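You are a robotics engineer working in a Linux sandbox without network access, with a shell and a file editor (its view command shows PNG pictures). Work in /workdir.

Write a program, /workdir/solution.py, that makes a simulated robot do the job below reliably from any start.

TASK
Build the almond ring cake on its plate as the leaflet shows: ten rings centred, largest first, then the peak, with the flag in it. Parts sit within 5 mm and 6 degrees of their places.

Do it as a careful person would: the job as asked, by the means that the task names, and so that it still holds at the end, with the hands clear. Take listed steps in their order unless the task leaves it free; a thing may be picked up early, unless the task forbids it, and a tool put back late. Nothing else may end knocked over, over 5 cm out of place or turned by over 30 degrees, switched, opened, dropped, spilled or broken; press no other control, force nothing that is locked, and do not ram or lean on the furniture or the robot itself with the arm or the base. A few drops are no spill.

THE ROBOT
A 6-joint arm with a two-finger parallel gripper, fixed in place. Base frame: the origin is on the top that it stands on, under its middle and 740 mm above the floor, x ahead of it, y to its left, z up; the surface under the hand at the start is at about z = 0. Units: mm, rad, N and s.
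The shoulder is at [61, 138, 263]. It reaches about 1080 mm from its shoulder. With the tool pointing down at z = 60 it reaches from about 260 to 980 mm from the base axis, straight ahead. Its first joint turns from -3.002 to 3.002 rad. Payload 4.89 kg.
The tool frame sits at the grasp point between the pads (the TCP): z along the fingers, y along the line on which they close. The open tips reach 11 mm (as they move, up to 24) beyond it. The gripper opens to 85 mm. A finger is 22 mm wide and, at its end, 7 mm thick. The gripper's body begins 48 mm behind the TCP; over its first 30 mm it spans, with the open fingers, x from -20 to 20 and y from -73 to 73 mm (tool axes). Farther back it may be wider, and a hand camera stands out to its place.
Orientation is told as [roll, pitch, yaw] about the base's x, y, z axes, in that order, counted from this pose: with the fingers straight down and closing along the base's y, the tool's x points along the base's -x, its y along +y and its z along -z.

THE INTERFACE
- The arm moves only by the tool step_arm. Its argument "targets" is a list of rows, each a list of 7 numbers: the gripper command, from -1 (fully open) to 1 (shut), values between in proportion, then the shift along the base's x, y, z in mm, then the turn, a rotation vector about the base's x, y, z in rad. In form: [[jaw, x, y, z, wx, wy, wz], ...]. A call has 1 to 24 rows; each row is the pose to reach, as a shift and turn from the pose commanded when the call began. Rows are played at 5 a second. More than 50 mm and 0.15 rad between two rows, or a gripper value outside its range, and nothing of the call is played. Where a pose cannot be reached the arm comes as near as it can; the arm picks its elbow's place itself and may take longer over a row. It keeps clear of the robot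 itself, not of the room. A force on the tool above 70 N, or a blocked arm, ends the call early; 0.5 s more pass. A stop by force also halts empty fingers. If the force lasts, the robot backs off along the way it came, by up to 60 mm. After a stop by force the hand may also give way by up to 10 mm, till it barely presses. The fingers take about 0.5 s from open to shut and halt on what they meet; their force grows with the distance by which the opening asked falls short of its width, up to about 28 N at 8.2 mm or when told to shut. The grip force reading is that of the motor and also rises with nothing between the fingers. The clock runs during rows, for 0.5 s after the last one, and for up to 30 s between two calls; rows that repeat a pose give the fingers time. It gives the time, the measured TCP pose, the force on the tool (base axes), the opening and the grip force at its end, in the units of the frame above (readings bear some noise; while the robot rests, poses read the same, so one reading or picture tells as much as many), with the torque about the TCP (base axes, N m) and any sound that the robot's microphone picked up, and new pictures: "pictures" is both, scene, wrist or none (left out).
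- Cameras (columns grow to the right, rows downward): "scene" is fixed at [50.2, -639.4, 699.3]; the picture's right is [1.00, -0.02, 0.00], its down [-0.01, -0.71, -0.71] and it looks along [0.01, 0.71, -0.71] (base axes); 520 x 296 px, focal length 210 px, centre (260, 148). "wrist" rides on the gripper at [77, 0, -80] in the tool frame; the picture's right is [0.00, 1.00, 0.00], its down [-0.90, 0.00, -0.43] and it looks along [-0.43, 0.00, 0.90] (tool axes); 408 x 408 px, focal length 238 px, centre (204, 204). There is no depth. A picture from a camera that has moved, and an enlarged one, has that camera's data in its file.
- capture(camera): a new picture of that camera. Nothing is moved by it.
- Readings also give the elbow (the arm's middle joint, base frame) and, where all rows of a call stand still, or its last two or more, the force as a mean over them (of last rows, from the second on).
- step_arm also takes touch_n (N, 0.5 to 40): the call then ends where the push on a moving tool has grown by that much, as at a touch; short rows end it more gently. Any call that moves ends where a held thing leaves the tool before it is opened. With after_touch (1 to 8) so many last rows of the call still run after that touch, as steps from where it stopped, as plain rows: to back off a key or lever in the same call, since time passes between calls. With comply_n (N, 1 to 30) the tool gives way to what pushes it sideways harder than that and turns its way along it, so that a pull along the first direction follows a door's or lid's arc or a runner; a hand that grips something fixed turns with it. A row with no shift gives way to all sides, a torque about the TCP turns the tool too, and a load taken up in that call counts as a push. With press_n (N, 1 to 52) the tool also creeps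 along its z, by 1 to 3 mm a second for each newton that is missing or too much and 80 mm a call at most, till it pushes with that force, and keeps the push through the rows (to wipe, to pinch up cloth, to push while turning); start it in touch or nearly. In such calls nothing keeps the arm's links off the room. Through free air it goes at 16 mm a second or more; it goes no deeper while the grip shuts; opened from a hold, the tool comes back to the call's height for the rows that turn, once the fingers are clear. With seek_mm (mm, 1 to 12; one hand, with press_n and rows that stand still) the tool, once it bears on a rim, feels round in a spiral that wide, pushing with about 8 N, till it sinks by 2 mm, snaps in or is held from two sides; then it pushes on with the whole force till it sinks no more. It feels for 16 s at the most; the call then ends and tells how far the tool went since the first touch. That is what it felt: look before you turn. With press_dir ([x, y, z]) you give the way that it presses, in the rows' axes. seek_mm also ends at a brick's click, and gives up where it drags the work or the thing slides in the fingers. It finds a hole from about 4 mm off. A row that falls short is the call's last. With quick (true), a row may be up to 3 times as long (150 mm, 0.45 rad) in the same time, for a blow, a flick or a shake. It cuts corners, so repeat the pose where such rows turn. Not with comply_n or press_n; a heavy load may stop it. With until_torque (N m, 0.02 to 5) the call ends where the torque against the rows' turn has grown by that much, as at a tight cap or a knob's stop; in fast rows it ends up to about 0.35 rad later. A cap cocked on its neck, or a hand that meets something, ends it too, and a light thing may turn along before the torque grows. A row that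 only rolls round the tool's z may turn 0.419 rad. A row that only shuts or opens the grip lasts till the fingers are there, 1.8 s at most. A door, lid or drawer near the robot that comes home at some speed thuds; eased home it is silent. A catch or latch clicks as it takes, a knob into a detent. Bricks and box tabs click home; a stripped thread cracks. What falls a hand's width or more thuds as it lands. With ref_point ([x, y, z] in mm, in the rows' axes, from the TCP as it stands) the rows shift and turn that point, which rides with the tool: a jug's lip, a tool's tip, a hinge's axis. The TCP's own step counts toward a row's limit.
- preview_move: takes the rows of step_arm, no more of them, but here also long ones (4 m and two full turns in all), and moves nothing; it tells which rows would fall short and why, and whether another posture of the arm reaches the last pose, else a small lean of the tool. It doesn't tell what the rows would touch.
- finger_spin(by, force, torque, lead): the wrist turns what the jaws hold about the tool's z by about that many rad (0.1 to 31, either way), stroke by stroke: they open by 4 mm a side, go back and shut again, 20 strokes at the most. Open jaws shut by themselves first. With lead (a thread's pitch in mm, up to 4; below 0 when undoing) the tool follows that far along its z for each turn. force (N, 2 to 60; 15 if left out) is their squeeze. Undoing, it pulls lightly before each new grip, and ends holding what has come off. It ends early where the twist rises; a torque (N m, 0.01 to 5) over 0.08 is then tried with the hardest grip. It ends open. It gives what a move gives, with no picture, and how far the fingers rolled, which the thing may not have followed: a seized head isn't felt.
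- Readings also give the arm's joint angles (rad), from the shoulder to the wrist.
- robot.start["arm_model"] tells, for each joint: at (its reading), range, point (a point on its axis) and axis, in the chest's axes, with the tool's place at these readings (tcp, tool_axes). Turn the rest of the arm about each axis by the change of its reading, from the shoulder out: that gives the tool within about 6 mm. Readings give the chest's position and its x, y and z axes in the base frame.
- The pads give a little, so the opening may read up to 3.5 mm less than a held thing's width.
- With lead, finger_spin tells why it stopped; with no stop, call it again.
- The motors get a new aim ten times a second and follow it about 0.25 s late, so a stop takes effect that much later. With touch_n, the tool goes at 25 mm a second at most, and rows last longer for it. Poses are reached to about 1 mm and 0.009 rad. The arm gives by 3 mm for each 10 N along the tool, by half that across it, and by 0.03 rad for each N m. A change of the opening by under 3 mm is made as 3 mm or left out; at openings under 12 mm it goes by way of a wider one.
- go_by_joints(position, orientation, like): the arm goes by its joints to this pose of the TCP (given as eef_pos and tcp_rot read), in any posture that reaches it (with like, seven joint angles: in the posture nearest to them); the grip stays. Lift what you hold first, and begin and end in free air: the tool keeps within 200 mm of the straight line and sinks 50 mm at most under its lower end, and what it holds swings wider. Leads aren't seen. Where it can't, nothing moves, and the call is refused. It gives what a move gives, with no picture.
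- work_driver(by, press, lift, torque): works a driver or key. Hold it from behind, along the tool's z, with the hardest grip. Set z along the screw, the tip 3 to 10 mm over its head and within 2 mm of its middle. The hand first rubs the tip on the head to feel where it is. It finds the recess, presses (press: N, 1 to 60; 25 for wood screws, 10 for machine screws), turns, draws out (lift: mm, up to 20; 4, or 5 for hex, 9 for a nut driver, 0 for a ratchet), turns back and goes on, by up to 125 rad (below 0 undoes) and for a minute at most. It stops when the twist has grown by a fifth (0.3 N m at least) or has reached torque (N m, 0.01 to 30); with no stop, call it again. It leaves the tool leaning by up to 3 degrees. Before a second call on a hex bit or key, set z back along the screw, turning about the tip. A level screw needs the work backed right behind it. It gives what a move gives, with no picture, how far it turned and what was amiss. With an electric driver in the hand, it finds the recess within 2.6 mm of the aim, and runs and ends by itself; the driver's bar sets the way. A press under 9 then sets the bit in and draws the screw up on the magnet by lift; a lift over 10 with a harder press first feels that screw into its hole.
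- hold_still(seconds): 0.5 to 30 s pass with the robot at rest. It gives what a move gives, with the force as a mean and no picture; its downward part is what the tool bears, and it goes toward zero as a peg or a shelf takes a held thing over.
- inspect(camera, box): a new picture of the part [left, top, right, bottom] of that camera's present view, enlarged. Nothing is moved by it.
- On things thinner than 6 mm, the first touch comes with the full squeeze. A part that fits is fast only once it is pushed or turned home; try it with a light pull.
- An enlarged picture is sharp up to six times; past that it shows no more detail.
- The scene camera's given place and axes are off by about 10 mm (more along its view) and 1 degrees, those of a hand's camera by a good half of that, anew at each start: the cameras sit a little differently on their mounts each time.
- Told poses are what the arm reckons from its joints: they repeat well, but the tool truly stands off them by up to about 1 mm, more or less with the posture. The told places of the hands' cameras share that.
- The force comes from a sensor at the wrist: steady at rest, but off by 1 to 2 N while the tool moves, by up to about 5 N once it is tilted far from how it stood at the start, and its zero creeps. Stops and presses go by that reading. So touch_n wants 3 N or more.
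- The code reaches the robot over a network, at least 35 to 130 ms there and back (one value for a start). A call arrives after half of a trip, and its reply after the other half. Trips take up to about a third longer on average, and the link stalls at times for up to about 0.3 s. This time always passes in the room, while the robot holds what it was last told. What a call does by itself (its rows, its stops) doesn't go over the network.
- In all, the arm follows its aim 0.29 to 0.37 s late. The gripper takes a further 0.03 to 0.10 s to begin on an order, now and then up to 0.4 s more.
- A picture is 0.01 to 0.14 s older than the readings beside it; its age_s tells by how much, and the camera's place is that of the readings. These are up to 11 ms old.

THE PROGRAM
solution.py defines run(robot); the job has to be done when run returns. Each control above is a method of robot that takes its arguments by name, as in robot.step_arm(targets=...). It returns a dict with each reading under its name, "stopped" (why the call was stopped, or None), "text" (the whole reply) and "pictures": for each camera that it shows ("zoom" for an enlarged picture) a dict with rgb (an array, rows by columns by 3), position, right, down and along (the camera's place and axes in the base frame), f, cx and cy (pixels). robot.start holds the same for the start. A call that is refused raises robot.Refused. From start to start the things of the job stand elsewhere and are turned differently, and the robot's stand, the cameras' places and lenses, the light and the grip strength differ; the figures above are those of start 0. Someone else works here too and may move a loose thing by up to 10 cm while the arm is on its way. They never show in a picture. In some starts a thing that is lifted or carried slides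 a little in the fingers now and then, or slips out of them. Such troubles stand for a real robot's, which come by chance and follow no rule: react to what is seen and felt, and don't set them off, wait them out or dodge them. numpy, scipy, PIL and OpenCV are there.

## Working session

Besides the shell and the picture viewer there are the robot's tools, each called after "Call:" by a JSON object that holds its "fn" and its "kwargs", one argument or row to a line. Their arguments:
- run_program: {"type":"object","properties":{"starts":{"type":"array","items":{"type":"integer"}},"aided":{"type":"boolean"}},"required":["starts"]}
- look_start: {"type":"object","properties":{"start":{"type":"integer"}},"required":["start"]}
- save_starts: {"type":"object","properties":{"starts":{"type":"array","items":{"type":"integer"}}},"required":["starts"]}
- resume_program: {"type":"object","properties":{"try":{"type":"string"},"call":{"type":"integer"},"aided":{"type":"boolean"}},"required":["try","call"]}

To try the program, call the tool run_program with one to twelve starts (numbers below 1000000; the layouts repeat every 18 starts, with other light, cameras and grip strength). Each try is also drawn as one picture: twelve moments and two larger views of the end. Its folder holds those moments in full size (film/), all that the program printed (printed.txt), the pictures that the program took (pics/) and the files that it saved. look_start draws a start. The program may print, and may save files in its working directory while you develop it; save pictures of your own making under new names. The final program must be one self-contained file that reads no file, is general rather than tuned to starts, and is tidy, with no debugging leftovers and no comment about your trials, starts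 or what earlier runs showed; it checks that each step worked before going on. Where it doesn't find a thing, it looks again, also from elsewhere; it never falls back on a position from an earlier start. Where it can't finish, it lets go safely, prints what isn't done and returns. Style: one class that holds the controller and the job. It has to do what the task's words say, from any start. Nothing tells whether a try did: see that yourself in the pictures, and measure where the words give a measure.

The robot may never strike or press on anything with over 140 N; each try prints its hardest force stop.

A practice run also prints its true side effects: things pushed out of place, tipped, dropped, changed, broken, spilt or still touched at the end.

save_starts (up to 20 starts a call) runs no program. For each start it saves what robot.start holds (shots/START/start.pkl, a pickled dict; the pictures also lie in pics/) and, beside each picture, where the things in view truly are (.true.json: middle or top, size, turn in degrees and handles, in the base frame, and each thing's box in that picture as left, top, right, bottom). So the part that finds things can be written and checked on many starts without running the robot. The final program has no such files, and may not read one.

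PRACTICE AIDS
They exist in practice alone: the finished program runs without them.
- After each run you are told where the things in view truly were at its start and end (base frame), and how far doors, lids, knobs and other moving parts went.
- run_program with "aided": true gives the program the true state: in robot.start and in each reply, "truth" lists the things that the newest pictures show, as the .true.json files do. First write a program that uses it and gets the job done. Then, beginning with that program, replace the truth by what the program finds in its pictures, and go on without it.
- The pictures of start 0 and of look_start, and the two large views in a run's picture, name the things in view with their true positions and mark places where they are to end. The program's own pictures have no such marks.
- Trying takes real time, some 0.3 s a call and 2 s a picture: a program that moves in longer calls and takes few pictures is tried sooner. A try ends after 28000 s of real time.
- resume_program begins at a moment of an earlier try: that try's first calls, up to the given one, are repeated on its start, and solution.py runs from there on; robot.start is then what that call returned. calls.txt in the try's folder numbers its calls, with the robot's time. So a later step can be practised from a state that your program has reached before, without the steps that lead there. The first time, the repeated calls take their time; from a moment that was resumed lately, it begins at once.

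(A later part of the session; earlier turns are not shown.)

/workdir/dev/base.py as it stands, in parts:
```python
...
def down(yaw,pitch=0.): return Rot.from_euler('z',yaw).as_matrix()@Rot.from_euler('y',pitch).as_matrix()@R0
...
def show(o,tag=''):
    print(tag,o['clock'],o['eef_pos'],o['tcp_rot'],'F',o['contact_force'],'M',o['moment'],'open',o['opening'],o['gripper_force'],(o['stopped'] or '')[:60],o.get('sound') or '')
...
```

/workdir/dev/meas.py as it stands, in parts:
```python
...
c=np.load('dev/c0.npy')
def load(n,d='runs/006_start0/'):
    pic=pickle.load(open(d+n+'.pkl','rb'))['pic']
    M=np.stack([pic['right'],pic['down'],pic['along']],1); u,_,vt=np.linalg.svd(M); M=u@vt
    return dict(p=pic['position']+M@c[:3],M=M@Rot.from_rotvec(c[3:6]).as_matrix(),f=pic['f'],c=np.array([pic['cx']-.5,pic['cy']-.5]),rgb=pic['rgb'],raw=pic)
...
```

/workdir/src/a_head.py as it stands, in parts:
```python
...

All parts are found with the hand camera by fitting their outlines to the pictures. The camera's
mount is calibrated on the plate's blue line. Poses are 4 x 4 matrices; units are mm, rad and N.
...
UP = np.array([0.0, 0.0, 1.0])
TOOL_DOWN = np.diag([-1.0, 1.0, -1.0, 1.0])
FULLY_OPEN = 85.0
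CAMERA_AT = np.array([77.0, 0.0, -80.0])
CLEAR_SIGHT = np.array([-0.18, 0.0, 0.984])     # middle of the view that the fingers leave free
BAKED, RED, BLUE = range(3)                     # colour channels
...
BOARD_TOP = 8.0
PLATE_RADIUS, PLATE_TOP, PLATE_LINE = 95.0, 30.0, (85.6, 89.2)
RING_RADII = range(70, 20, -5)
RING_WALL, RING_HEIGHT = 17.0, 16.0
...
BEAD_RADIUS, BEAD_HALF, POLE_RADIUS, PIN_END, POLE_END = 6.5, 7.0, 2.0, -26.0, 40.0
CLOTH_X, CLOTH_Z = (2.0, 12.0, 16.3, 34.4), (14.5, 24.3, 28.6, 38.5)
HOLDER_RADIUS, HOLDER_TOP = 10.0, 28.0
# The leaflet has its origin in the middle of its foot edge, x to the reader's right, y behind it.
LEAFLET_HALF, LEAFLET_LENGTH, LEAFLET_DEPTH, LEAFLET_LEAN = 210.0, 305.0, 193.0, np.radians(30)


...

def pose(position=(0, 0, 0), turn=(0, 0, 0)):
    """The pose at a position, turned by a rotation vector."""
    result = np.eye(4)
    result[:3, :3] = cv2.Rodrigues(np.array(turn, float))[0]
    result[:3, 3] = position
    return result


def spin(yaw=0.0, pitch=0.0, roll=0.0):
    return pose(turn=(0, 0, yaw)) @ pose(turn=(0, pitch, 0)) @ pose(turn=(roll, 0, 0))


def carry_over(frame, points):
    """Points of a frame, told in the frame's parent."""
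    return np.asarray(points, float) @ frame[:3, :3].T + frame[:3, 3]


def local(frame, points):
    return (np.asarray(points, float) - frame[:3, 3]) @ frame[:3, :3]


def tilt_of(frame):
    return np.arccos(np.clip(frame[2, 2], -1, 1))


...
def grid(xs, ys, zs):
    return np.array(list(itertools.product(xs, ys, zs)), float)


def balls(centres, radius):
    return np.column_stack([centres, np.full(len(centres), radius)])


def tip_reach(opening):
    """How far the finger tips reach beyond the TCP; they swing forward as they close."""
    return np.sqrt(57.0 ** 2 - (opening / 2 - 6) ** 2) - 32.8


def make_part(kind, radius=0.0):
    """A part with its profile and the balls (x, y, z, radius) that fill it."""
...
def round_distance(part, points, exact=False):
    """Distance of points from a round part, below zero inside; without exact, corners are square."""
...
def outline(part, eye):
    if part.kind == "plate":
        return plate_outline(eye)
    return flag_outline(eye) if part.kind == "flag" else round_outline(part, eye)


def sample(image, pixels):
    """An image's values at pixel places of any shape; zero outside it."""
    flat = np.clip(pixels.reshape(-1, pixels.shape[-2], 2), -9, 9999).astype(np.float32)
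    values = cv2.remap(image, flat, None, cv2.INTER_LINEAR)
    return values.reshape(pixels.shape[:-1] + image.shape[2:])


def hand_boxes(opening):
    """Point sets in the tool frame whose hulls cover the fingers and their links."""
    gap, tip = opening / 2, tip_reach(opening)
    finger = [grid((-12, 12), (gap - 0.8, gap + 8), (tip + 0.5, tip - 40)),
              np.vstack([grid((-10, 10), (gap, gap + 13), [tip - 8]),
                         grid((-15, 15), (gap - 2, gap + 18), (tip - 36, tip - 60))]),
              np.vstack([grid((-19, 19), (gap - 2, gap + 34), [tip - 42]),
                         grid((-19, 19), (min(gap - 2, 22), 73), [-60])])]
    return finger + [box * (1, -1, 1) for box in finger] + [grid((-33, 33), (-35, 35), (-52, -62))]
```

View /workdir/dev/m.png

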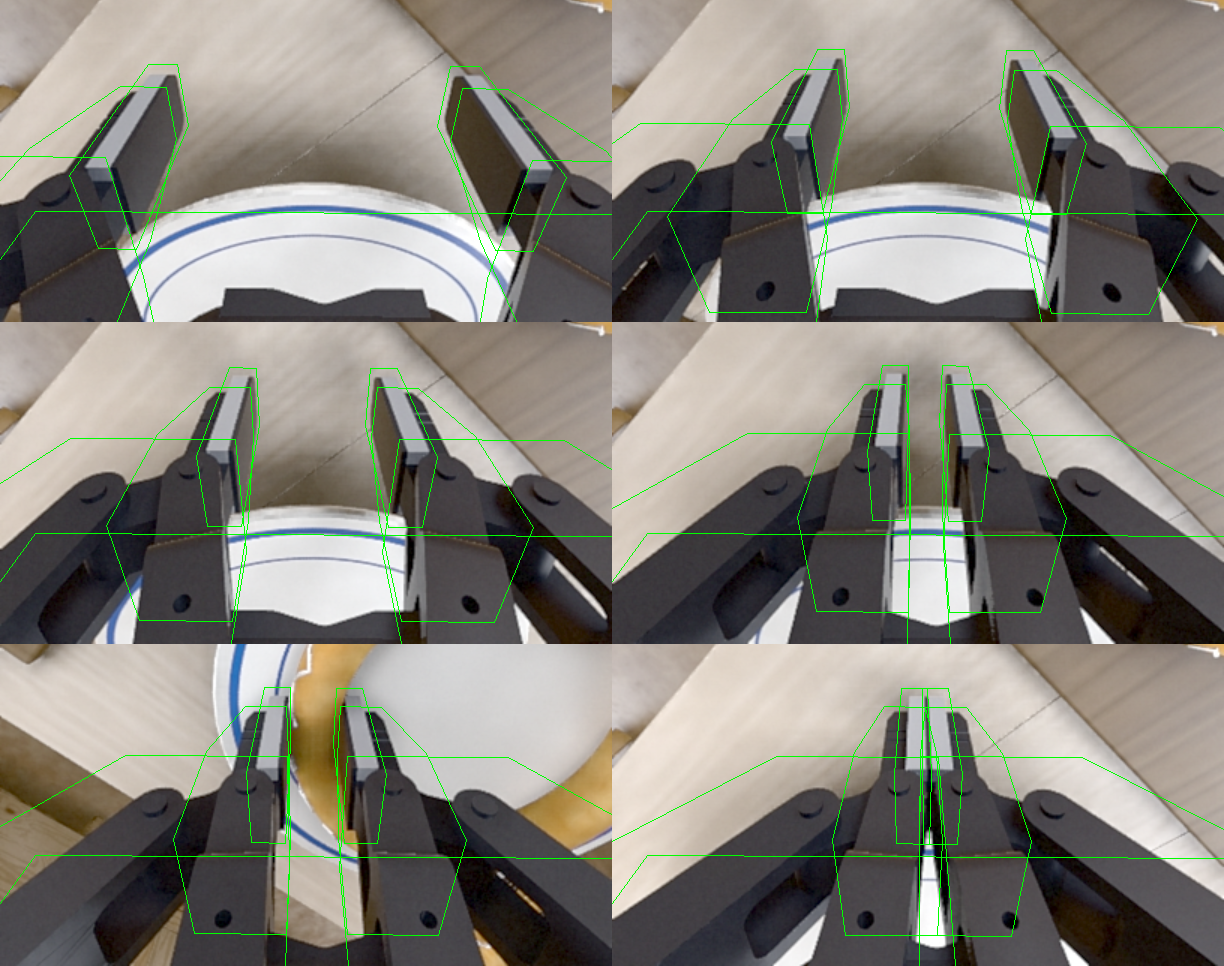

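View /workdir/dev/m2.png

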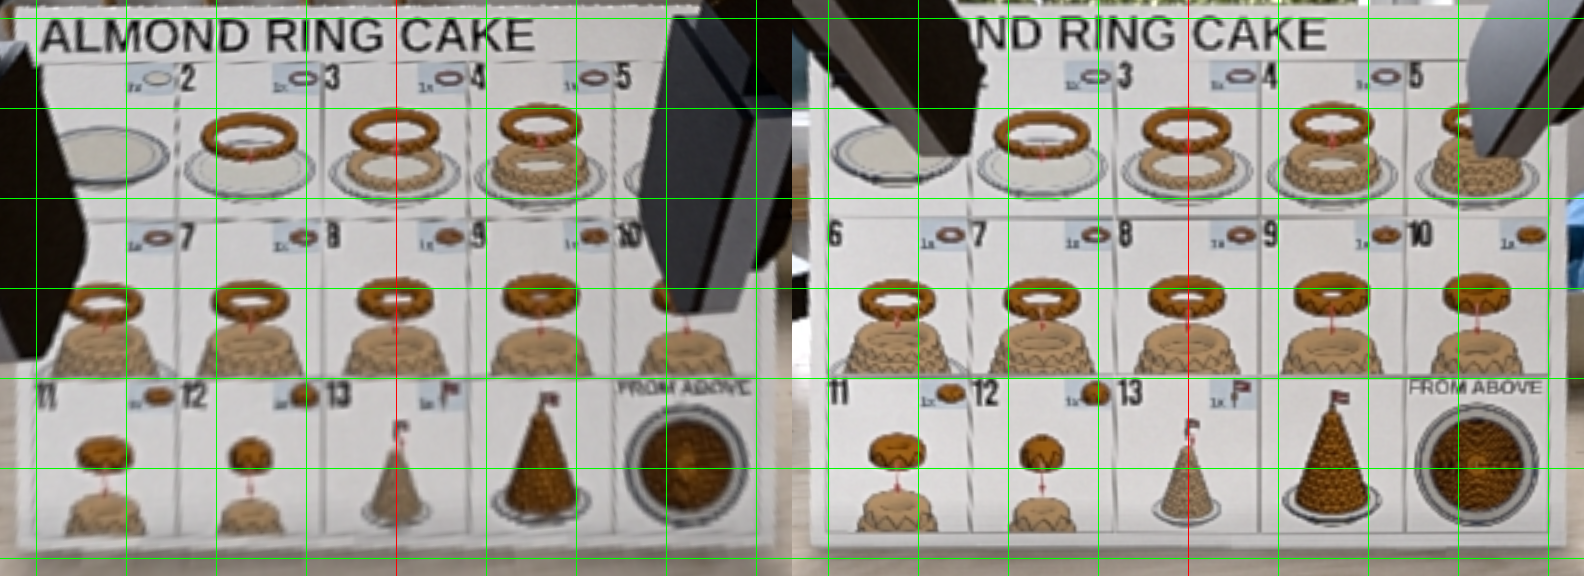

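```bash
cd /workdir; python3 - <<'E'
s=open('src/a_head.py').read()
s=s.replace("""[tip - 42]),
                         grid((-19, 19), (min(gap - 2, 22), 73), [-60])])]""","""[tip - 45]),
                         grid((-19, 19), (min(gap - 2, 22), 73), [-60])])]""").replace("grid((-33, 33), (-35, 35), (-52, -62))","grid((-23, 23), (-35, 35), (-48, -62))")
s=s.replace("""LEAFLET_HALF, LEAFLET_LENGTH, LEAFLET_DEPTH, LEAFLET_LEAN = 210.0, 305.0, 193.0, np.radians(30)
""","""LEAFLET_HALF, LEAFLET_LENGTH, LEAFLET_DEPTH = 210.0, 307.0, 197.0
LEAFLET_SLOPE = np.array([0.0, np.sin(np.pi / 6), np.cos(np.pi / 6)])
LEAFLET_DRAWINGS = {25: (-160, -80), 45: (0, 80, 160), 58: (-160, -80), 115: range(-160, 161, 80),
                    145: range(-160, 161, 80), 232: (-80, 0, 80, 160)}   # way up the sheet: xs
LEAFLET_GUTTER = 40.0                           # from a drawing's middle to blank paper
""")
s+='''def finger_balls(opening):
    gap, tip = opening / 2, tip_reach(opening)
    finger = np.vstack([balls(grid((-8, 0, 8), [gap + 3.5], tip - np.array([3.5, 10, 17])), 3.5),
                        balls(grid((-5, 5), [gap + 6], (tip - 25, tip - 35)), 6),
                        balls(grid([0], [gap + 13], [tip - 50]), 15)])
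    return np.vstack([finger, finger * (1, -1, 1, 1)])


def hand_balls(opening):
    """Balls in the tool frame that cover fingers, gripper and camera."""
    return np.vstack([finger_balls(opening), balls(grid([0], (-50, -17, 17, 50), [-62]), 25),
                      balls(grid([0], [0], (-100, -130, -160, -195)), 43),
                      balls([CAMERA_AT + (4, 0, -9)], 27), balls([(50, 0, -105)], 18)])


def part_distance(part, points):
    """Distance of points (base frame) from a part."""
    points = local(part.pose, points)
    if part.kind != "flag":
        return round_distance(part, points)
    x, y, z = np.moveaxis(points, -1, 0)

    def beyond(value, low, high):
        return np.maximum(np.maximum(low - value, value - high), 0)

    radius = np.hypot(x, y)
    pole = np.hypot(radius, beyond(z, PIN_END + 2, POLE_END - 2)) - POLE_RADIUS
    bead = np.hypot(np.maximum(radius - 4, 0), beyond(z, 2.5 - BEAD_HALF, BEAD_HALF - 2.5)) - 2.5
    cloth = np.sqrt(beyond(x, 0, CLOTH_X[-1]) ** 2 + y ** 2 + beyond(z, CLOTH_Z[0], CLOTH_Z[-1]) ** 2)
    return np.minimum(np.minimum(pole, bead), cloth - 0.5)


def leaflet_distance(leaflet, points):
    """Distance of points from the wedge that the leaflet and its stand fill."""
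    points = local(leaflet, points)
    section = points[..., 1:]
    corners = np.array([(0, 0), LEAFLET_LENGTH * LEAFLET_SLOPE[1:], (LEAFLET_DEPTH, 0)])
    nearest, inside = np.inf, True
    for first, second in zip(corners[:-1], corners[1:]):
        side, offset = second - first, section - first
        share = np.clip(offset @ side / (side @ side), 0, 1)
        nearest = np.minimum(nearest, np.linalg.norm(offset - share[..., None] * side, axis=-1))
        inside = inside & (side[0] * offset[..., 1] < side[1] * offset[..., 0])
    return np.hypot(np.where(inside, 0, nearest), np.maximum(abs(points[..., 0]) - LEAFLET_HALF, 0))


'''
open('src/a_head.py','w').write(s)
E
cat > src/b_arm.py <<'E'
class CakeBuilder:
    """Drives the arm and the hand camera through the job. A step that fails raises RuntimeError."""

    def __init__(self, robot):
        self.robot = robot
        self.reading = robot.start
        self.arm = self.measure_arm(robot.start)
        self.opening = FULLY_OPEN               # as asked
        self.mount = np.eye(4)                  # the camera's true pose in its told one
        self.leaflet = None
        self.plate = make_part("plate", PLATE_RADIUS)
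        self.parts = [make_part("ring", radius) for radius in RING_RADII]
        self.parts += [make_part("peak", 19), make_part("flag")]
        self.peak, self.flag = self.parts[-2:]
        self.level = 0                          # so many parts are in their places
        self.held = None
        self.hold = None                        # the held part's pose in the tool frame
        self.grasp = None
        self.snags = np.zeros((0, 4))           # balls on other things in the fingers' way
        self.first_places = []

    # ------------------------------------------------------------------ the arm and the room

    @staticmethod
    def measure_arm(start):
        model = start["arm_model"]
        point, axis = np.array(model["point"], float), np.array(model["axis"], float)

        def link(first, second):
            return np.linalg.norm(np.cross(point[second] - point[first], axis[1]))

        return Record(base=point[0] + start["chest position"], upper=link(1, 3), fore=link(3, 4),
                      upper_offset=(point[1] - point[0]) @ axis[1],
                      fore_offset=(point[3] - point[0]) @ axis[1],
                      offset=(point[5] - point[0]) @ axis[1],
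                      wrist=abs((point[6] - point[5]) @ axis[5]),
                      hand=(np.array(model["tcp"]) - point[5]) @ axis[6],
                      limits=np.delete(np.array(model["range"], float), 2, axis=0))

    @property
    def hand(self):
        return pose(self.reading["eef_pos"]) @ spin(*self.reading["tcp_rot"][::-1]) @ TOOL_DOWN

    def posture(self, hands):
        """For an array of tool poses: wrist angles, whether the arm gets there, balls on its links."""
        arm = self.arm
        centre = hands[:, :3, 3] - arm.hand * hands[:, :3, 2] - arm.base
        spread = np.maximum(np.hypot(centre[:, 0], centre[:, 1]), arm.offset + 1)
        swing = np.arctan2(centre[:, 1], centre[:, 0]) - np.arcsin(arm.offset / spread)
        ahead = np.stack([np.cos(swing), np.sin(swing), 0 * swing], 1)
        left = np.cross(UP, ahead)
        turn = np.stack([ahead, left, 0 * ahead + UP], 1) @ hands[:, :3, :3] @ TOOL_DOWN[:3, :3]
        pitch = np.arctan2(turn[:, 0, 2], turn[:, 2, 2])
        roll = np.arcsin(np.clip(-turn[:, 1, 2], -1, 1))
        twist = np.arctan2(turn[:, 1, 0], turn[:, 1, 1])
        out = np.sqrt(spread ** 2 - arm.offset ** 2) - arm.wrist * np.cos(pitch)
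        high = centre[:, 2] + arm.wrist * np.sin(pitch)
        stretch = (out ** 2 + high ** 2 - arm.upper ** 2 - arm.fore ** 2) / (2 * arm.upper * arm.fore)
        bend = np.arccos(np.clip(stretch, -1, 1))
        lean = np.arctan2(out, high) - np.arctan2(arm.fore * np.sin(bend), arm.upper + arm.fore * np.cos(bend))
        joints = np.stack([swing, lean, bend, lean + bend - pitch, np.pi / 2 - roll, -twist], 1)
        able = ((joints > arm.limits[:, 0] + 0.12) & (joints < arm.limits[:, 1] - 0.12)).all(1)
        able &= (bend > 0.25) & (abs(roll) < 1.15) & (out > 90)
        elbow = arm.upper * (ahead * np.sin(lean)[:, None] + UP * np.cos(lean)[:, None])
        wrist = ahead * out[:, None] + UP * high[:, None]
        links = [(left * arm.upper_offset, elbow + left * arm.upper_offset, 52, 16),
                 (elbow + left * 25, elbow + left * (arm.upper_offset + 10), 58, 5),
                 (elbow + left * arm.fore_offset, wrist + left * arm.fore_offset, 42, 16),
                 (wrist - left * 15, wrist + left * arm.offset, 43, 7),
                 (wrist + left * arm.offset + 0.1 * (wrist + left * arm.offset - centre), centre, 43, 5)]
        centres = np.concatenate([np.linspace(a, b, count, axis=1) for a, b, _, count in links], 1)
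        radii = np.concatenate([np.full(count, radius) for _, _, radius, count in links])
        return Record(angles=np.stack([swing, pitch, roll, twist], 1), able=able,
                      centres=centres + arm.base, radii=radii)

    def things(self, but=None):
        return [part for part in [self.plate] + self.parts
                if part.pose is not None and part is not self.held and part is not but]

    def distance_from_things(self, points, but=None):
        nearest = np.full(points.shape[:-1], np.inf)
        for part in self.things(but):
            nearest = np.minimum(nearest, part_distance(part, points))
        for snag in self.snags:
            nearest = np.minimum(nearest, np.linalg.norm(points - snag[:3], axis=-1) - snag[3])
        return nearest

    def clearance(self, hands, opening=None, at_work=False):
        """For tool poses: the room round arm, hand and load; far below zero if out of reach.

        At work the fingers and the load are meant to be near things and count for the leaflet only.
        """
        hands = np.asarray(hands)
        opening = self.opening if opening is None else opening
        shape, close = hand_balls(opening), len(finger_balls(opening))
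        if self.held is not None:
            load = np.column_stack([carry_over(self.hold, self.held.body[:, :3]), self.held.body[:, 3]])
            shape, close = np.vstack([load, shape]), close + len(load)
        arm = self.posture(hands)
        centres = shape[:, :3] @ hands[:, :3, :3].transpose(0, 2, 1) + hands[:, None, :3, 3]
        centres, radii = np.concatenate([centres, arm.centres], 1), np.append(shape[:, 3], arm.radii)
        first = close if at_work else 0
        room = np.minimum(self.distance_from_things(centres[:, first:]), centres[:, first:, 2] - BOARD_TOP)
        room = (room - radii[first:]).min(1)
        if self.leaflet is not None:
            room = np.minimum(room, (leaflet_distance(self.leaflet, centres) - radii).min(1))
        return np.where(arm.able, room, -1000.0)

    # ------------------------------------------------------------------ moving

    def play(self, hands, touch=None):
        """Moves through tool poses; tells whether a touch ended the move."""
        hands = list(hands)
        extra = {} if touch is None else {"touch_n": touch}
        for first in range(0, len(hands), 24):
            now, jaw = self.hand, 1 - 2 * self.opening / FULLY_OPEN
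            rows = [[jaw, *(hand[:3, 3] - now[:3, 3]),
                     *Rotation.from_matrix(hand[:3, :3] @ now[:3, :3].T).as_rotvec()]
                    for hand in hands[first:first + 24]]
            self.reading = self.robot.step_arm(targets=np.array(rows).tolist(), **extra)
            if self.held is not None and not self.holding():
                self.lose()
            if self.reading["stopped"] and touch is None:
                raise RuntimeError(f"a move ended early ({self.reading['stopped']})")
            if self.reading["stopped"]:
                return True
        return False

    def line(self, start, goal, step):
        """Tool poses along a straight line, with the wrist's joints turning evenly."""
        first, last = self.posture(np.array([start, goal])).angles
        shift = goal[:3, 3] - start[:3, 3]
        count = int(np.ceil(max(np.linalg.norm(shift) / step, abs(last - first).sum() / 0.125, 1)))
        shares = np.arange(1, count + 1) / count
        hands = []
        for share in shares:
            swing, pitch, roll, twist = first + share * (last - first)
            hands.append(pose(start[:3, 3] + share * shift) @ spin(swing, pitch, roll) @ spin(twist) @ TOOL_DOWN)
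        return hands

    def move(self, goal, step=20.0, touch=None):
        return self.play(self.line(self.hand, goal, step) + [goal], touch)

    def rise(self, by, step=10.0):
        """Goes straight up, by as much of the way as the arm's reach allows."""
        heights = np.linspace(0, by, int(np.ceil(by / step)) + 1)[1:]
        hands = np.array([pose(height * UP) @ self.hand for height in heights])
        hands = list(hands[np.logical_and.accumulate(self.posture(hands).able | (heights <= 30))])
        self.play(hands + hands[-1:])

    def route(self, start, goal):
        """A clear way: up, across and down. A load is carried low, a free hand goes the short way."""
        ends = self.clearance([start, goal])
        low, end = start[2, 3], goal[2, 3]
        lifts = np.array([0, 20, 45, 80, 125, 180, 250, 330])
        loaded = self.held is not None
        step, margin = (28, 10) if loaded else (42, 20)

        def cost(heights):
            first, second = heights
            if loaded:
                return first + second + 2 * abs(first - second)
            across = np.linalg.norm(goal[:2, 3] - start[:2, 3])
            return first - low + abs(second - end) + np.hypot(across, first - second)

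        seconds = np.unique(np.append(low + lifts, end + lifts))
        for first, second in sorted(itertools.product(low + lifts, seconds), key=cost):
            corners = [start, pose((first - low) * UP) @ start, pose((second - end) * UP) @ goal, goal]
            way = []
            for a, b in zip(corners[:-1], corners[1:]):
                if not np.allclose(a, b):
                    way += self.line(a, b, 12)
            if not way or self.clearance(way).min() > min(margin, ends.min() - 2):
                return [hand for a, b in zip(corners[:-1], corners[1:]) if not np.allclose(a, b)
                        for hand in self.line(a, b, step) + [b]] + [goal]
        return None

    def travel(self, goal):
        way = self.route(self.hand, goal)
        if way is None:
            raise RuntimeError("there is no clear way for the arm")
        self.play(way)

    def set_opening(self, opening):
        self.opening = float(np.clip(opening, 0, FULLY_OPEN))
        row = [1 - 2 * self.opening / FULLY_OPEN] + [0.0] * 6
        self.reading = self.robot.step_arm(targets=[row] * 2)

    def holding(self):
        return self.reading["opening"] > self.opening + 2.0

    def lose(self):
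        """Notes that the held part is gone, about under where it was."""
        part, self.held = self.held, None
        position = (self.hand @ self.hold)[:3, 3]
        part.pose = pose((position[0], position[1], BOARD_TOP))
        raise RuntimeError(f"the {part.name} slipped out of the fingers")

E
cat > src/c_eye.py <<'E'
    # ------------------------------------------------------------------ pictures

    def snap(self):
        return self.make_view(self.robot.capture(camera="wrist")["pictures"]["wrist"])

    def make_view(self, picture):
        axes = np.stack([picture["right"], picture["down"], picture["along"]], 1)
        told = pose(picture["position"], Rotation.from_matrix(axes).as_rotvec())
        red, green, blue = np.moveaxis(picture["rgb"].astype(np.float32), 2, 0)
        colours = np.dstack([np.minimum(red - blue, 2.5 * (green - blue)),
                             red - 2 * green + blue, blue - red])
        return Record(told=told, focal=picture["f"], colours=colours, red=red,
                      centre=np.array([picture["cx"], picture["cy"]]) - 0.5,
                      hand=self.hand, opening=self.reading["opening"])

    def camera(self, view):
        return view.told @ self.mount

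    def project(self, view, points):
        seen = local(self.camera(view), points)
        return seen[..., :2] / np.maximum(seen[..., 2:], 1.0) * view.focal + view.centre

    def unproject(self, view, pixel, height):
        camera = self.camera(view)
        ray = camera[:3, :3] @ np.append((np.asarray(pixel) - view.centre) / view.focal, 1)
        return camera[:3, 3] + ray * (height - camera[2, 3]) / min(ray[2], -0.05)

    def mask(self, view, hulls):
        """A picture that is zero within the hulls of point sets, and one elsewhere."""
        free = np.ones(view.red.shape, np.float32)
        for points in hulls:
            pixels = np.clip(self.project(view, points), -9999, 9999).astype(np.int32)
            cv2.fillConvexPoly(free, cv2.convexHull(pixels), 0)
        return free

    def free_of_hand(self, view):
        return self.mask(view, [carry_over(view.hand, box) for box in hand_boxes(view.opening)])

    def table_colours(self, view):
        """The view's colours without the hand and the leaflet's drawings."""
        free = self.free_of_hand(view)
        if self.leaflet is not None:
            sheet = grid((-LEAFLET_HALF, LEAFLET_HALF), [0], [0])
            sheet = carry_over(self.leaflet, np.vstack([sheet, sheet + LEAFLET_LENGTH * LEAFLET_SLOPE]))
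            if local(self.camera(view), sheet)[:, 2].min() > 10:
                free *= self.mask(view, [sheet])
        return view.colours * free[..., None]

    def plan_view(self, view, image, corner, size, cell, height):
        """The image as it would lie on a level plane, in cells counted from a corner."""
        xs, ys = np.meshgrid(np.arange(size) * cell + corner[0], np.arange(size) * cell + corner[1])
        return sample(image, self.project(view, np.dstack([xs, ys, np.full(xs.shape, height)])))

    def viewpoint(self, target, distance, yaw=0.0, lean=0.0):
        """A clear tool pose that has the target in plain sight, as near as can be to yaw and lean."""
        heading = np.arctan2(*(target - self.arm.base)[1::-1])
        choices = sorted(itertools.product((0, 0.4, -0.4, 0.9, -0.9, 1.5, -1.5), (0, 0.15, 0.3, 0.45, 0.6),
                                           (0, 50, 120)), key=lambda c: abs(c[0]) + 3 * c[1] + c[2] / 40)
        hands = []
        for turn, outward, farther in choices:
            hand = spin(heading, -outward) @ spin(yaw + turn, lean) @ TOOL_DOWN
            hand[:3, 3] = target - hand[:3, :3] @ (CAMERA_AT + (distance + farther) * CLEAR_SIGHT)
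            hands.append(hand)
        clear = np.flatnonzero(self.clearance(hands) > 22)
        if not len(clear):
            raise RuntimeError("there is no place to look from")
        return hands[clear[0]]

    def look(self, target, distance, yaw=0.0, lean=0.0):
        self.travel(self.viewpoint(np.asarray(target, float), distance, yaw, lean))
        return self.snap()

    # ------------------------------------------------------------------ fitting outlines

    def edges(self, view, part, frame, reach):
        """Seeks the part's outline in a view, up to reach on either side of where frame puts it."""
        eye = self.camera(view)[:3, 3]
        model, normals, channels = outline(part, local(frame, eye))
        points, normals = carry_over(frame, model), normals @ frame[:3, :3].T
        pixel = max(local(self.camera(view), frame[:3, 3])[2], 40) / view.focal
        half = int(np.ceil(max(reach / pixel, 1.5) * 2))
        offsets = np.arange(-half - 6, half + 7) * pixel / 2
        pixels = self.project(view, points[:, None] + normals[:, None] * offsets[:, None])
        free = sample(self.free_of_hand(view), pixels) > 0.99
        rows = np.arange(len(points))
        values = sample(view.colours, pixels)[rows, :, channels]
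        if part.kind in ("ring", "peak"):
            values = ndimage.grey_closing(values, (1, int(3.0 / pixel) | 1))      # fills in the icing
        drop = -ndimage.gaussian_filter1d(values, 1.5, axis=1, order=1) * 5
        inside = np.roll(ndimage.maximum_filter1d(values, 5, axis=1), 3, axis=1)
        usable = ndimage.minimum_filter1d(free, 9, axis=1)
        seen = usable[:, half + 6]
        least = np.where(channels == BLUE, 12, 40)[:, None]
        crest = (drop >= np.roll(drop, 1, axis=1)) & (drop >= np.roll(drop, -1, axis=1))
        strength = np.where(usable & crest & (inside > least) & (drop > 0.35 * least), drop, 0)
        strength *= 1 - 0.5 * (offsets / offsets[-7]) ** 2
        best = strength[:, 6:-6].argmax(1) + 6
        before, at, after = (drop[rows, best + shift] for shift in (-1, 0, 1))
        fine = np.clip((before - after) / (2 * np.minimum(before - 2 * at + after, -1e-6)), -0.5, 0.5)
        found = seen & (strength[rows, best] > 0)
        places = points + normals * (offsets[best] + fine * pixel / 2)[:, None]
        return Record(model=model[found], normals=normals[found], places=places[found], pixel=pixel,
                      seen=seen.sum(), total=len(points), view=view)

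    @staticmethod
    def misses(edges, frame):
        return ((edges.places - carry_over(frame, edges.model)) * edges.normals).sum(1)

    def agreement(self, part, view, frame):
        """How many outline points a view could show, and how many of them it does show."""
        edges = self.edges(view, part, frame, 2.0)
        close = abs(self.misses(edges, frame)) < 0.45 + 0.6 * edges.pixel
        return edges.seen, close.sum()

    def fit(self, part, views, start, reach=8.0, height_doubt=10.0, tilt_doubt=0.1):
        """The pose near start that fits the views best, and the share of outline that bears it out."""
        frame = start
        doubt = np.array([30, 30, height_doubt, tilt_doubt, tilt_doubt, 0.5])
        for span in (reach, reach * 0.6, max(reach * 0.3, 2.0), 2.0):
            found = [self.edges(view, part, frame, span) for view in views]
            for _ in range(3):
                moved = np.append(frame[:3, 3] - start[:3, 3],
                                  cv2.Rodrigues(frame[:3, :3] @ start[:3, :3].T)[0])
                matrix, vector = np.diag(doubt ** -2), -moved / doubt ** 2
                for edges in found:
                    misses = self.misses(edges, frame)
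                    slopes = np.hstack([edges.normals, np.cross(edges.model @ frame[:3, :3].T, edges.normals)])
                    scale = 0.2 * span + 0.3 * edges.pixel
                    weights = 0.1 / scale ** 2 / (1 + (misses / scale) ** 2)
                    matrix += slopes.T @ (slopes * weights[:, None])
                    vector += slopes.T @ (misses * weights)
                step = np.linalg.solve(matrix, vector)
                position = frame[:3, 3] + step[:3]
                frame = pose(turn=step[3:]) @ frame
                frame[:3, 3] = position
        counts = np.array([self.agreement(part, view, frame) for view in views])
        shares = counts[:, 1] / np.maximum(counts[:, 0], 50)
        return frame, shares

    # ------------------------------------------------------------------ finding things

    def round_guesses(self, part, view, height):
        """Places on a level where the view shows something like this round part."""
        cell, eye = 2.0, self.camera(view)[:3, 3]
        size = int(2.3 * (eye[2] - height) / cell)
        corner = self.unproject(view, view.centre * (1, 0.7), height)[:2] - size * cell / 2
        plate = part.kind == "plate"
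        image = self.table_colours(view)[..., BLUE if plate else BAKED]
        plan = self.plan_view(view, image, corner, size, cell, height + (0 if plate else 9))
        inner, outer = PLATE_LINE if plate else (part.radius - RING_WALL, part.radius)
        inner = -20 if part.kind == "peak" else inner
        steps = np.arange(-(outer // cell) - 6, outer // cell + 7) * cell
        radius = np.hypot(*np.meshgrid(steps, steps))
        on = (radius >= inner) & (radius <= outer)
        off = (radius >= inner - 9) & (radius <= outer + 9) & ((radius < inner - 2) | (radius > outer + 2))
        response = cv2.filter2D(plan, -1, on / on.sum() - off / off.sum())
        guesses = []
        for _ in range(3):
            row, column = np.unravel_index(response.argmax(), response.shape)
            if response[row, column] < (4 if plate else 18):
                break
            guesses.append(pose((corner[0] + column * cell, corner[1] + row * cell, height)))
            cv2.circle(response, (int(column), int(row)), 8, 0, -1)
        return guesses

    def flag_guesses(self, views, heights):
        """Poses, lying or standing, that put the flag's colours on a red patch of the first view."""
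        red = cv2.GaussianBlur(self.table_colours(views[0])[..., RED], (0, 0), 1.0)
        patches = cv2.morphologyEx((red > 55).astype(np.uint8), cv2.MORPH_CLOSE, np.ones((9, 9), np.uint8))
        _, _, stats, middles = cv2.connectedComponentsWithStats(patches)
        largest = np.argsort(-stats[1:, cv2.CC_STAT_AREA])[:3] + 1
        turns = np.array([spin(yaw, 0, tip) @ spin(roll) for yaw in np.radians(range(0, 360, 8))
                          for tip, roll in [(0, 0)] + list(itertools.product((-np.pi / 2, np.pi / 2), (-0.4, 0, 0.4)))])
        marks = ((RED, 1, grid((7, 21, 29), [0], (19, 34))),
                 (RED, -1, np.vstack([grid([14], [0], (19, 26.5, 34)), grid((7, 25), [0], (10, 26.5, 43))])),
                 (BAKED, 1, grid([0], [0], (-20, -13, -3, 3))),
                 (BAKED, -0.5, grid((-8, 8), [0], (-20, -14))))
        images = [cv2.GaussianBlur(view.colours, (0, 0), 1.0) for view in views]
        scored = []
        for middle, height in itertools.product(middles[largest], heights):
            frames = turns.copy()
            frames[:, :3, 3] = self.unproject(views[0], middle, height) - turns[:, :3, :3] @ (19, 0, 26.5)
            score = np.where(frames[:, 2, 3] > 0, 0.0, -np.inf)
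            for (channel, sign, points), (view, image) in itertools.product(marks, zip(views, images)):
                places = points @ frames[:, :3, :3].transpose(0, 2, 1) + frames[:, None, :3, 3]
                score += sign * np.clip(sample(image, self.project(view, places))[..., channel], 0, 150).mean(1)
            scored += [(score[index], frames[index]) for index in np.argsort(-score)[:2]]
        return [frame for _, frame in sorted(scored, key=lambda pair: -pair[0])[:5]]

    def spot(self, part, views, levels=(BOARD_TOP,)):
        """The best pose for a part that stands on one of the levels, and its shares of the views."""
        if part.kind == "flag":
            guesses = self.flag_guesses(views, [level + up for level in levels for up in (-4, 4, 14, 28, 53)])
        else:
            guesses = [guess for level in levels for guess in self.round_guesses(part, views[0], level)]
        doubts = (10.0, 0.3) if len(views) > 1 or part.kind == "flag" else (2.0, 0.02)
        fits = [self.fit(part, views, guess, 4.0 if part.kind == "flag" else 8.0, *doubts) for guess in guesses]
        fits = [fit for fit in fits if fit[0][2, 3] > -5]
        return max(fits, key=lambda fit: fit[1].mean(), default=(None, np.zeros(len(views))))

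    def find_leaflet(self, views):
        """Finds the leaflet by its rows of brown drawings between blank gutters."""
        cell, size, pad = 7.0, 290, 45
        corner = np.array([-450.0, -1015.0])
        images = [cv2.GaussianBlur(np.clip(view.colours[..., BAKED], 0, 70), (0, 0), 1.5) for view in views]
        plans = {way: [self.plan_view(view, image, corner, size, cell, way * LEAFLET_SLOPE[2])
                       for view, image in zip(views, images)] for way in LEAFLET_DRAWINGS}
        masks = {way: [self.plan_view(view, self.free_of_hand(view), corner, size, cell, way * LEAFLET_SLOPE[2])
                       for view in views] for way in LEAFLET_DRAWINGS}

        def shifted(plan, shift):
            column, row = np.round(shift[:2] / cell).astype(int) + pad
            return plan[..., row:row + size - 2 * pad, column:column + size - 2 * pad]

        inks = {way: np.array(plans[way]) * masks[way] for way in plans}
        blanks = {way: np.where(np.array(masks[way]) > 0.99, plans[way], 70).astype(np.float32) for way in plans}
        best, leaflet = 0.0, None
        for yaw in np.radians(np.arange(0, 360, 2.5)):
            turn, score = spin(yaw)[:3, :3], 0.0
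            gutter = turn[:, 0] * LEAFLET_GUTTER
            for way, xs in LEAFLET_DRAWINGS.items():
                for x in xs:
                    place = turn @ (way * LEAFLET_SLOPE + (x, 0, 0))
                    blank = np.maximum(shifted(blanks[way], place - gutter), shifted(blanks[way], place + gutter))
                    score = score + np.maximum((shifted(inks[way], place) - blank).max(0), 0)
            if score.max() > best:
                row, column = np.unravel_index(score.argmax(), score.shape)
                best, leaflet = score.max(), pose((*(corner + (np.array([column, row]) + pad) * cell), 0)) @ spin(yaw)
        return leaflet, best / sum(len(xs) for xs in LEAFLET_DRAWINGS.values())

    def find_holder(self, views):
        """Notes the flag's wooden holder, known by its black hole, if it stands near the flag."""
        cell, size = 0.5, 320
        corner = self.flag.pose[:2, 3] - size * cell / 2
        darkness = np.inf
        for view in views:
            plan = self.plan_view(view, view.red * self.free_of_hand(view), corner, size, cell, HOLDER_TOP)
            around = cv2.morphologyEx(plan, cv2.MORPH_CLOSE, cv2.getStructuringElement(cv2.MORPH_ELLIPSE, (17, 17)))
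            darkness = np.minimum(darkness, cv2.GaussianBlur((around - plan) / (around + 10), (0, 0), 2))
        xs, ys = np.meshgrid(np.arange(size) * cell + corner[0], np.arange(size) * cell + corner[1])
        places = np.dstack([xs, ys, np.full(xs.shape, HOLDER_TOP - 10)])
        for part in self.things():
            darkness[part_distance(part, places) < 6] = 0
        row, column = np.unravel_index(darkness.argmax(), darkness.shape)
        if darkness[row, column] > 0.3:
            holder = places[row, column] + np.outer((-4, 3), UP)
            self.snags = np.vstack([self.snags, balls(holder, HOLDER_RADIUS + 0.5)])

    def calibrate(self, views):
        """Finds the camera's mount, and the plate, from views of the plate; tells how well they agree."""
        self.mount = np.eye(4)
        starts = [self.spot(self.plate, [view], [PLATE_TOP])[0] for view in views]
        if any(start is None for start in starts):
            return 0.0
        doubt = np.array([100, 100, 1.5, 6, 6, 6, 0.015, 0.015, 0.015])
        state = np.zeros(9)
        origin = np.append(starts[0][:2, 3], PLATE_TOP)
        for scale in (3.0, 0.5, 0.3):
            matrix, vector = np.diag(doubt ** -2), -state / doubt ** 2
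            frame = pose(origin + state[:3])
            for view, start in zip(views, starts):
                edges = self.edges(view, self.plate, start if scale > 1 else frame, 2.5)
                camera, misses = self.camera(view), self.misses(edges, frame)
                normals = edges.normals @ camera[:3, :3]
                slopes = np.hstack([edges.normals, -normals, -np.cross(local(camera, edges.places), normals)])
                weights = 0.3 / (1 + (misses / scale) ** 2) / min(scale, 0.5) ** 2
                matrix += slopes.T @ (slopes * weights[:, None])
                vector += slopes.T @ (misses * weights)
            state += np.linalg.solve(matrix, vector)
            self.mount = pose(state[3:6], state[6:])
        self.plate.pose = pose(origin + state[:3])
        counts = np.array([self.agreement(self.plate, view, self.plate.pose) for view in views])
        return (counts[:, 1] / np.maximum(counts[:, 0], 50)).min()

E
cat > dev/off.py <<'E'
import sys,pickle,json,time,numpy as np,cv2,glob,os
exec(open('/workdir/src/a_head.py').read()+open('/workdir/src/b_arm.py').read()+open('/workdir/src/c_eye.py').read())
np.set_printoptions(precision=2,suppress=True,linewidth=180)
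CT=np.eye(4);CT[:3,:3]=np.stack([[0,1,0],[-0.9032,0,-0.4292],[-0.4292,0,0.9032]],1);CT[:3,3]=CAMERA_AT
def builder(s=0):
    return CakeBuilder(Record(start=pickle.load(open(f'/workdir/shots/{s%18}/start.pkl','rb'))))
def mkview(b,pic,opening=85):
    v=b.make_view(pic); v.hand=v.told@np.linalg.inv(CT); v.opening=opening; v.rgb=pic['rgb']; return v
def lv(b,n,d='006_start0',opening=85):
    return mkview(b,pickle.load(open(f'/workdir/runs/{d}/{n}.pkl','rb'))['pic'],opening)
def draw(b,v,items,sc=2):
    im=cv2.resize(v.rgb,None,fx=sc,fy=sc,interpolation=cv2.INTER_CUBIC)
    for part,T in items:
        if T is None: continue
        X,N,ch=outline(part,local(T,b.camera(v)[:3,3]))
        for u in (b.project(v,carry_over(T,X))+.5)*sc:
            if abs(u).max()<5000: cv2.circle(im,(int(u[0]),int(u[1])),1,(0,0,255),-1)
        e=b.edges(v,part,T,2.); ok=abs(b.misses(e,T))<0.45+0.6*e.pixel
        for u,k in zip((b.project(v,e.places)+.5)*sc,ok): cv2.circle(im,(int(u[0]),int(u[1])),1,(0,255,0) if k else (255,0,255),-1)
    return im
E
cat > dev/t1.py <<'E'
exec(open('dev/off.py').read())
b=builder(); print(b.arm)
p=b.posture(np.array([pose([407.9,-377.2,70.1])@spin(0,-0.6,0)@TOOL_DOWN])); print(p.angles,p.able)
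t=time.time(); V=[lv(b,f'cal{i}') for i in (1,3,5,7,11)]
print(b.calibrate(V),b.mount[:3,3],cv2.Rodrigues(b.mount[:3,:3])[0].T*1000,b.plate.pose[:3,3],time.time()-t)
e=b.edges(V[0],b.plate,b.plate.pose,2); r=np.hypot(*e.model[:,:2].T); m=b.misses(e,b.plate.pose); print(np.median(m[r<87]),np.median(m[r>87]))
t=time.time(); L,s=b.find_leaflet([lv(b,n) for n in ('leafA','leafB','leafC')]); print(carry_over(L,[0,100,0]),np.degrees(np.arctan2(L[1,0],L[0,0])),s,time.time()-t); b.leaflet=L
for n in ('leafA','leafE'):
    v=lv(b,n);t=time.time()
    for p in b.parts:
        T,s=b.spot(p,[v]); print(n,p.name,None if T is None else (T[:3,3],round(np.degrees(tilt_of(T)),1)),s)
    print(time.time()-t)
V=[lv(b,n) for n in ('flagA','flagB','flagC','flagD')]
T,s=b.spot(b.flag,V[:2]); print(T,s); b.flag.pose=T; b.find_holder(V[:2]); print(b.snags)
Z=[lv(b,n+'z') for n in ('flagA','flagB','flagC','flagD')]
T,s=b.fit(b.flag,Z,T,3,10,.3); print(T,s)
from collections import defaultdict
D=defaultdict(list)
for v in Z:
    e=b.edges(v,b.flag,T,2); m=b.misses(e,T); N=e.normals@T[:3,:3]
    for X,n,mm in zip(e.model,N,m):
        if abs(X[1])<1e-9 and X[0]>2.5: k=('z',round(X[2],1)) if abs(n[2])>.6 else ('x',round(X[0],1))
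        else: k=('wood',round(np.hypot(X[0],X[1])),int(X[2]>0)*(np.hypot(X[0],X[1])<3))
        D[k].append(mm)
for k in sorted(D,key=str): print(k,len(D[k]),round(np.median(D[k]),2))
cv2.imwrite('dev/m.png',np.hstack([draw(b,v,[(b.flag,T)],1) for v in Z])[...,::-1])
E
python3 dev/t1.py
```

```text
namespace(base=array([ 60.,   0., 263.]), upper=np.float64(425.04221534418554), fore=np.float64(392.09067753914286), upper_offset=np.float64(138.01183), fore_offset=np.float64(7.0061599999999995), offset=np.float64(133.99783000000002), wrist=np.float64(100.06910000000002), hand=np.float64(242.04054), limits=array([[-2.97,  2.97],
       [-1.66,  1.95],
       [ 0.03,  2.86],
       [-1.15,  4.76],
       [-2.97,  2.97],
       [-3.05,  3.05]]))
[[-1.38 -0.13  0.59  1.34]] [ True]
1.0 [-2.15  4.77  1.9 ] [[ 3.45 -2.32 -5.12]] [649.03 -72.95  30.18] 0.18813562393188477
-0.150795367197573 -0.20716914016178242
[420.12 233.34   0.  ] 37.5 56.550312 0.7195949554443359
leafA 140 mm ring (array([ 570.53, -276.38,    8.02]), np.float64(0.2)) [0.12]
leafA 130 mm ring (array([938.9 , 149.84,   7.96]), np.float64(0.4)) [0.84]
leafA 120 mm ring (array([944.07, 151.09,   8.04]), np.float64(0.9)) [0.52]
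leafA 110 mm ring (array([ 552.18, -285.01,    7.97]), np.float64(0.5)) [0.77]
leafA 100 mm ring (array([819.29,  15.66,   7.96]), np.float64(0.4)) [0.76]
leafA 90 mm ring (array([808.89, 312.33,   7.97]), np.float64(0.2)) [0.85]
leafA 80 mm ring (array([771.93, 170.97,   7.95]), np.float64(0.2)) [0.74]
leafA 70 mm ring (array([ 394.71, -192.2 ,    8.06]), np.float64(0.1)) [0.73]
leafA 60 mm ring (array([ 397.19, -196.88,    7.98]), np.float64(0.1)) [0.59]
leafA 50 mm ring (array([723.07,  79.53,   8.01]), np.float64(0.2)) [0.59]
leafA peak (array([837.64, 218.07,   7.95]), np.float64(0.0)) [0.72]
leafA flag (array([676.43, 124.84,  57.8 ]), np.float64(90.3)) [0.91]
0.6961240768432617
leafE 140 mm ring None [0.]
leafE 130 mm ring (array([ 237.46, -257.66,    8.04]), np.float64(0.0)) [0.57]
leafE 120 mm ring (array([ 239.21, -252.73,    8.03]), np.float64(0.0)) [0.56]
leafE 110 mm ring (array([ 554.17, -285.28,    7.94]), np.float64(0.4)) [0.79]
leafE 100 mm ring (array([821.5 ,  15.95,   7.89]), np.float64(0.1)) [0.78]
leafE 90 mm ring (array([ 243.93, -237.29,    8.08]), np.float64(0.1)) [0.48]
leafE 80 mm ring (array([773.99, 171.63,   7.99]), np.float64(0.4)) [0.81]
leafE 70 mm ring (array([ 396.98, -192.95,    7.98]), np.float64(0.2)) [0.77]
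leafE 60 mm ring (array([327.88, -86.75,   8.02]), np.float64(0.1)) [0.77]
leafE 50 mm ring (array([725.05,  79.7 ,   8.02]), np.float64(0.0)) [0.68]
leafE peak (array([839.56, 220.57,   8.  ]), np.float64(0.0)) [0.81]
leafE flag (array([678.78, 136.95,  36.73]), np.float64(89.3)) [0.87]
0.7818143367767334
[[ -0.59  -0.06  -0.8  689.94]
 [ -0.8   -0.1    0.6  135.2 ]
 [ -0.11   0.99   0.01  14.14]
 [  0.     0.     0.     1.  ]] [1.   0.94]
[[649.44 177.7   14.    10.5 ]
 [649.44 177.7   21.    10.5 ]]
[[ -0.59  -0.07  -0.8  689.84]
 [ -0.79  -0.1    0.6  135.09]
 [ -0.12   0.99   0.    14.43]
 [  0.     0.     0.     1.  ]] [1.   0.91 0.93 0.92]
('wood', 0, np.int64(0)) 9 0.6
('wood', 2, np.int64(0)) 80 0.03
('wood', 2, np.int64(1)) 78 0.02
('wood', 6, np.int64(0)) 80 0.07
('x', np.float64(12.0)) 32 0.03
('x', np.float64(16.3)) 32 -0.06
('x', np.float64(34.4)) 29 0.84
('z', np.float64(14.5)) 40 0.07
('z', np.float64(24.3)) 40 0.12
('z', np.float64(28.6)) 40 -0.01
('z', np.float64(38.5)) 33 0.04
```

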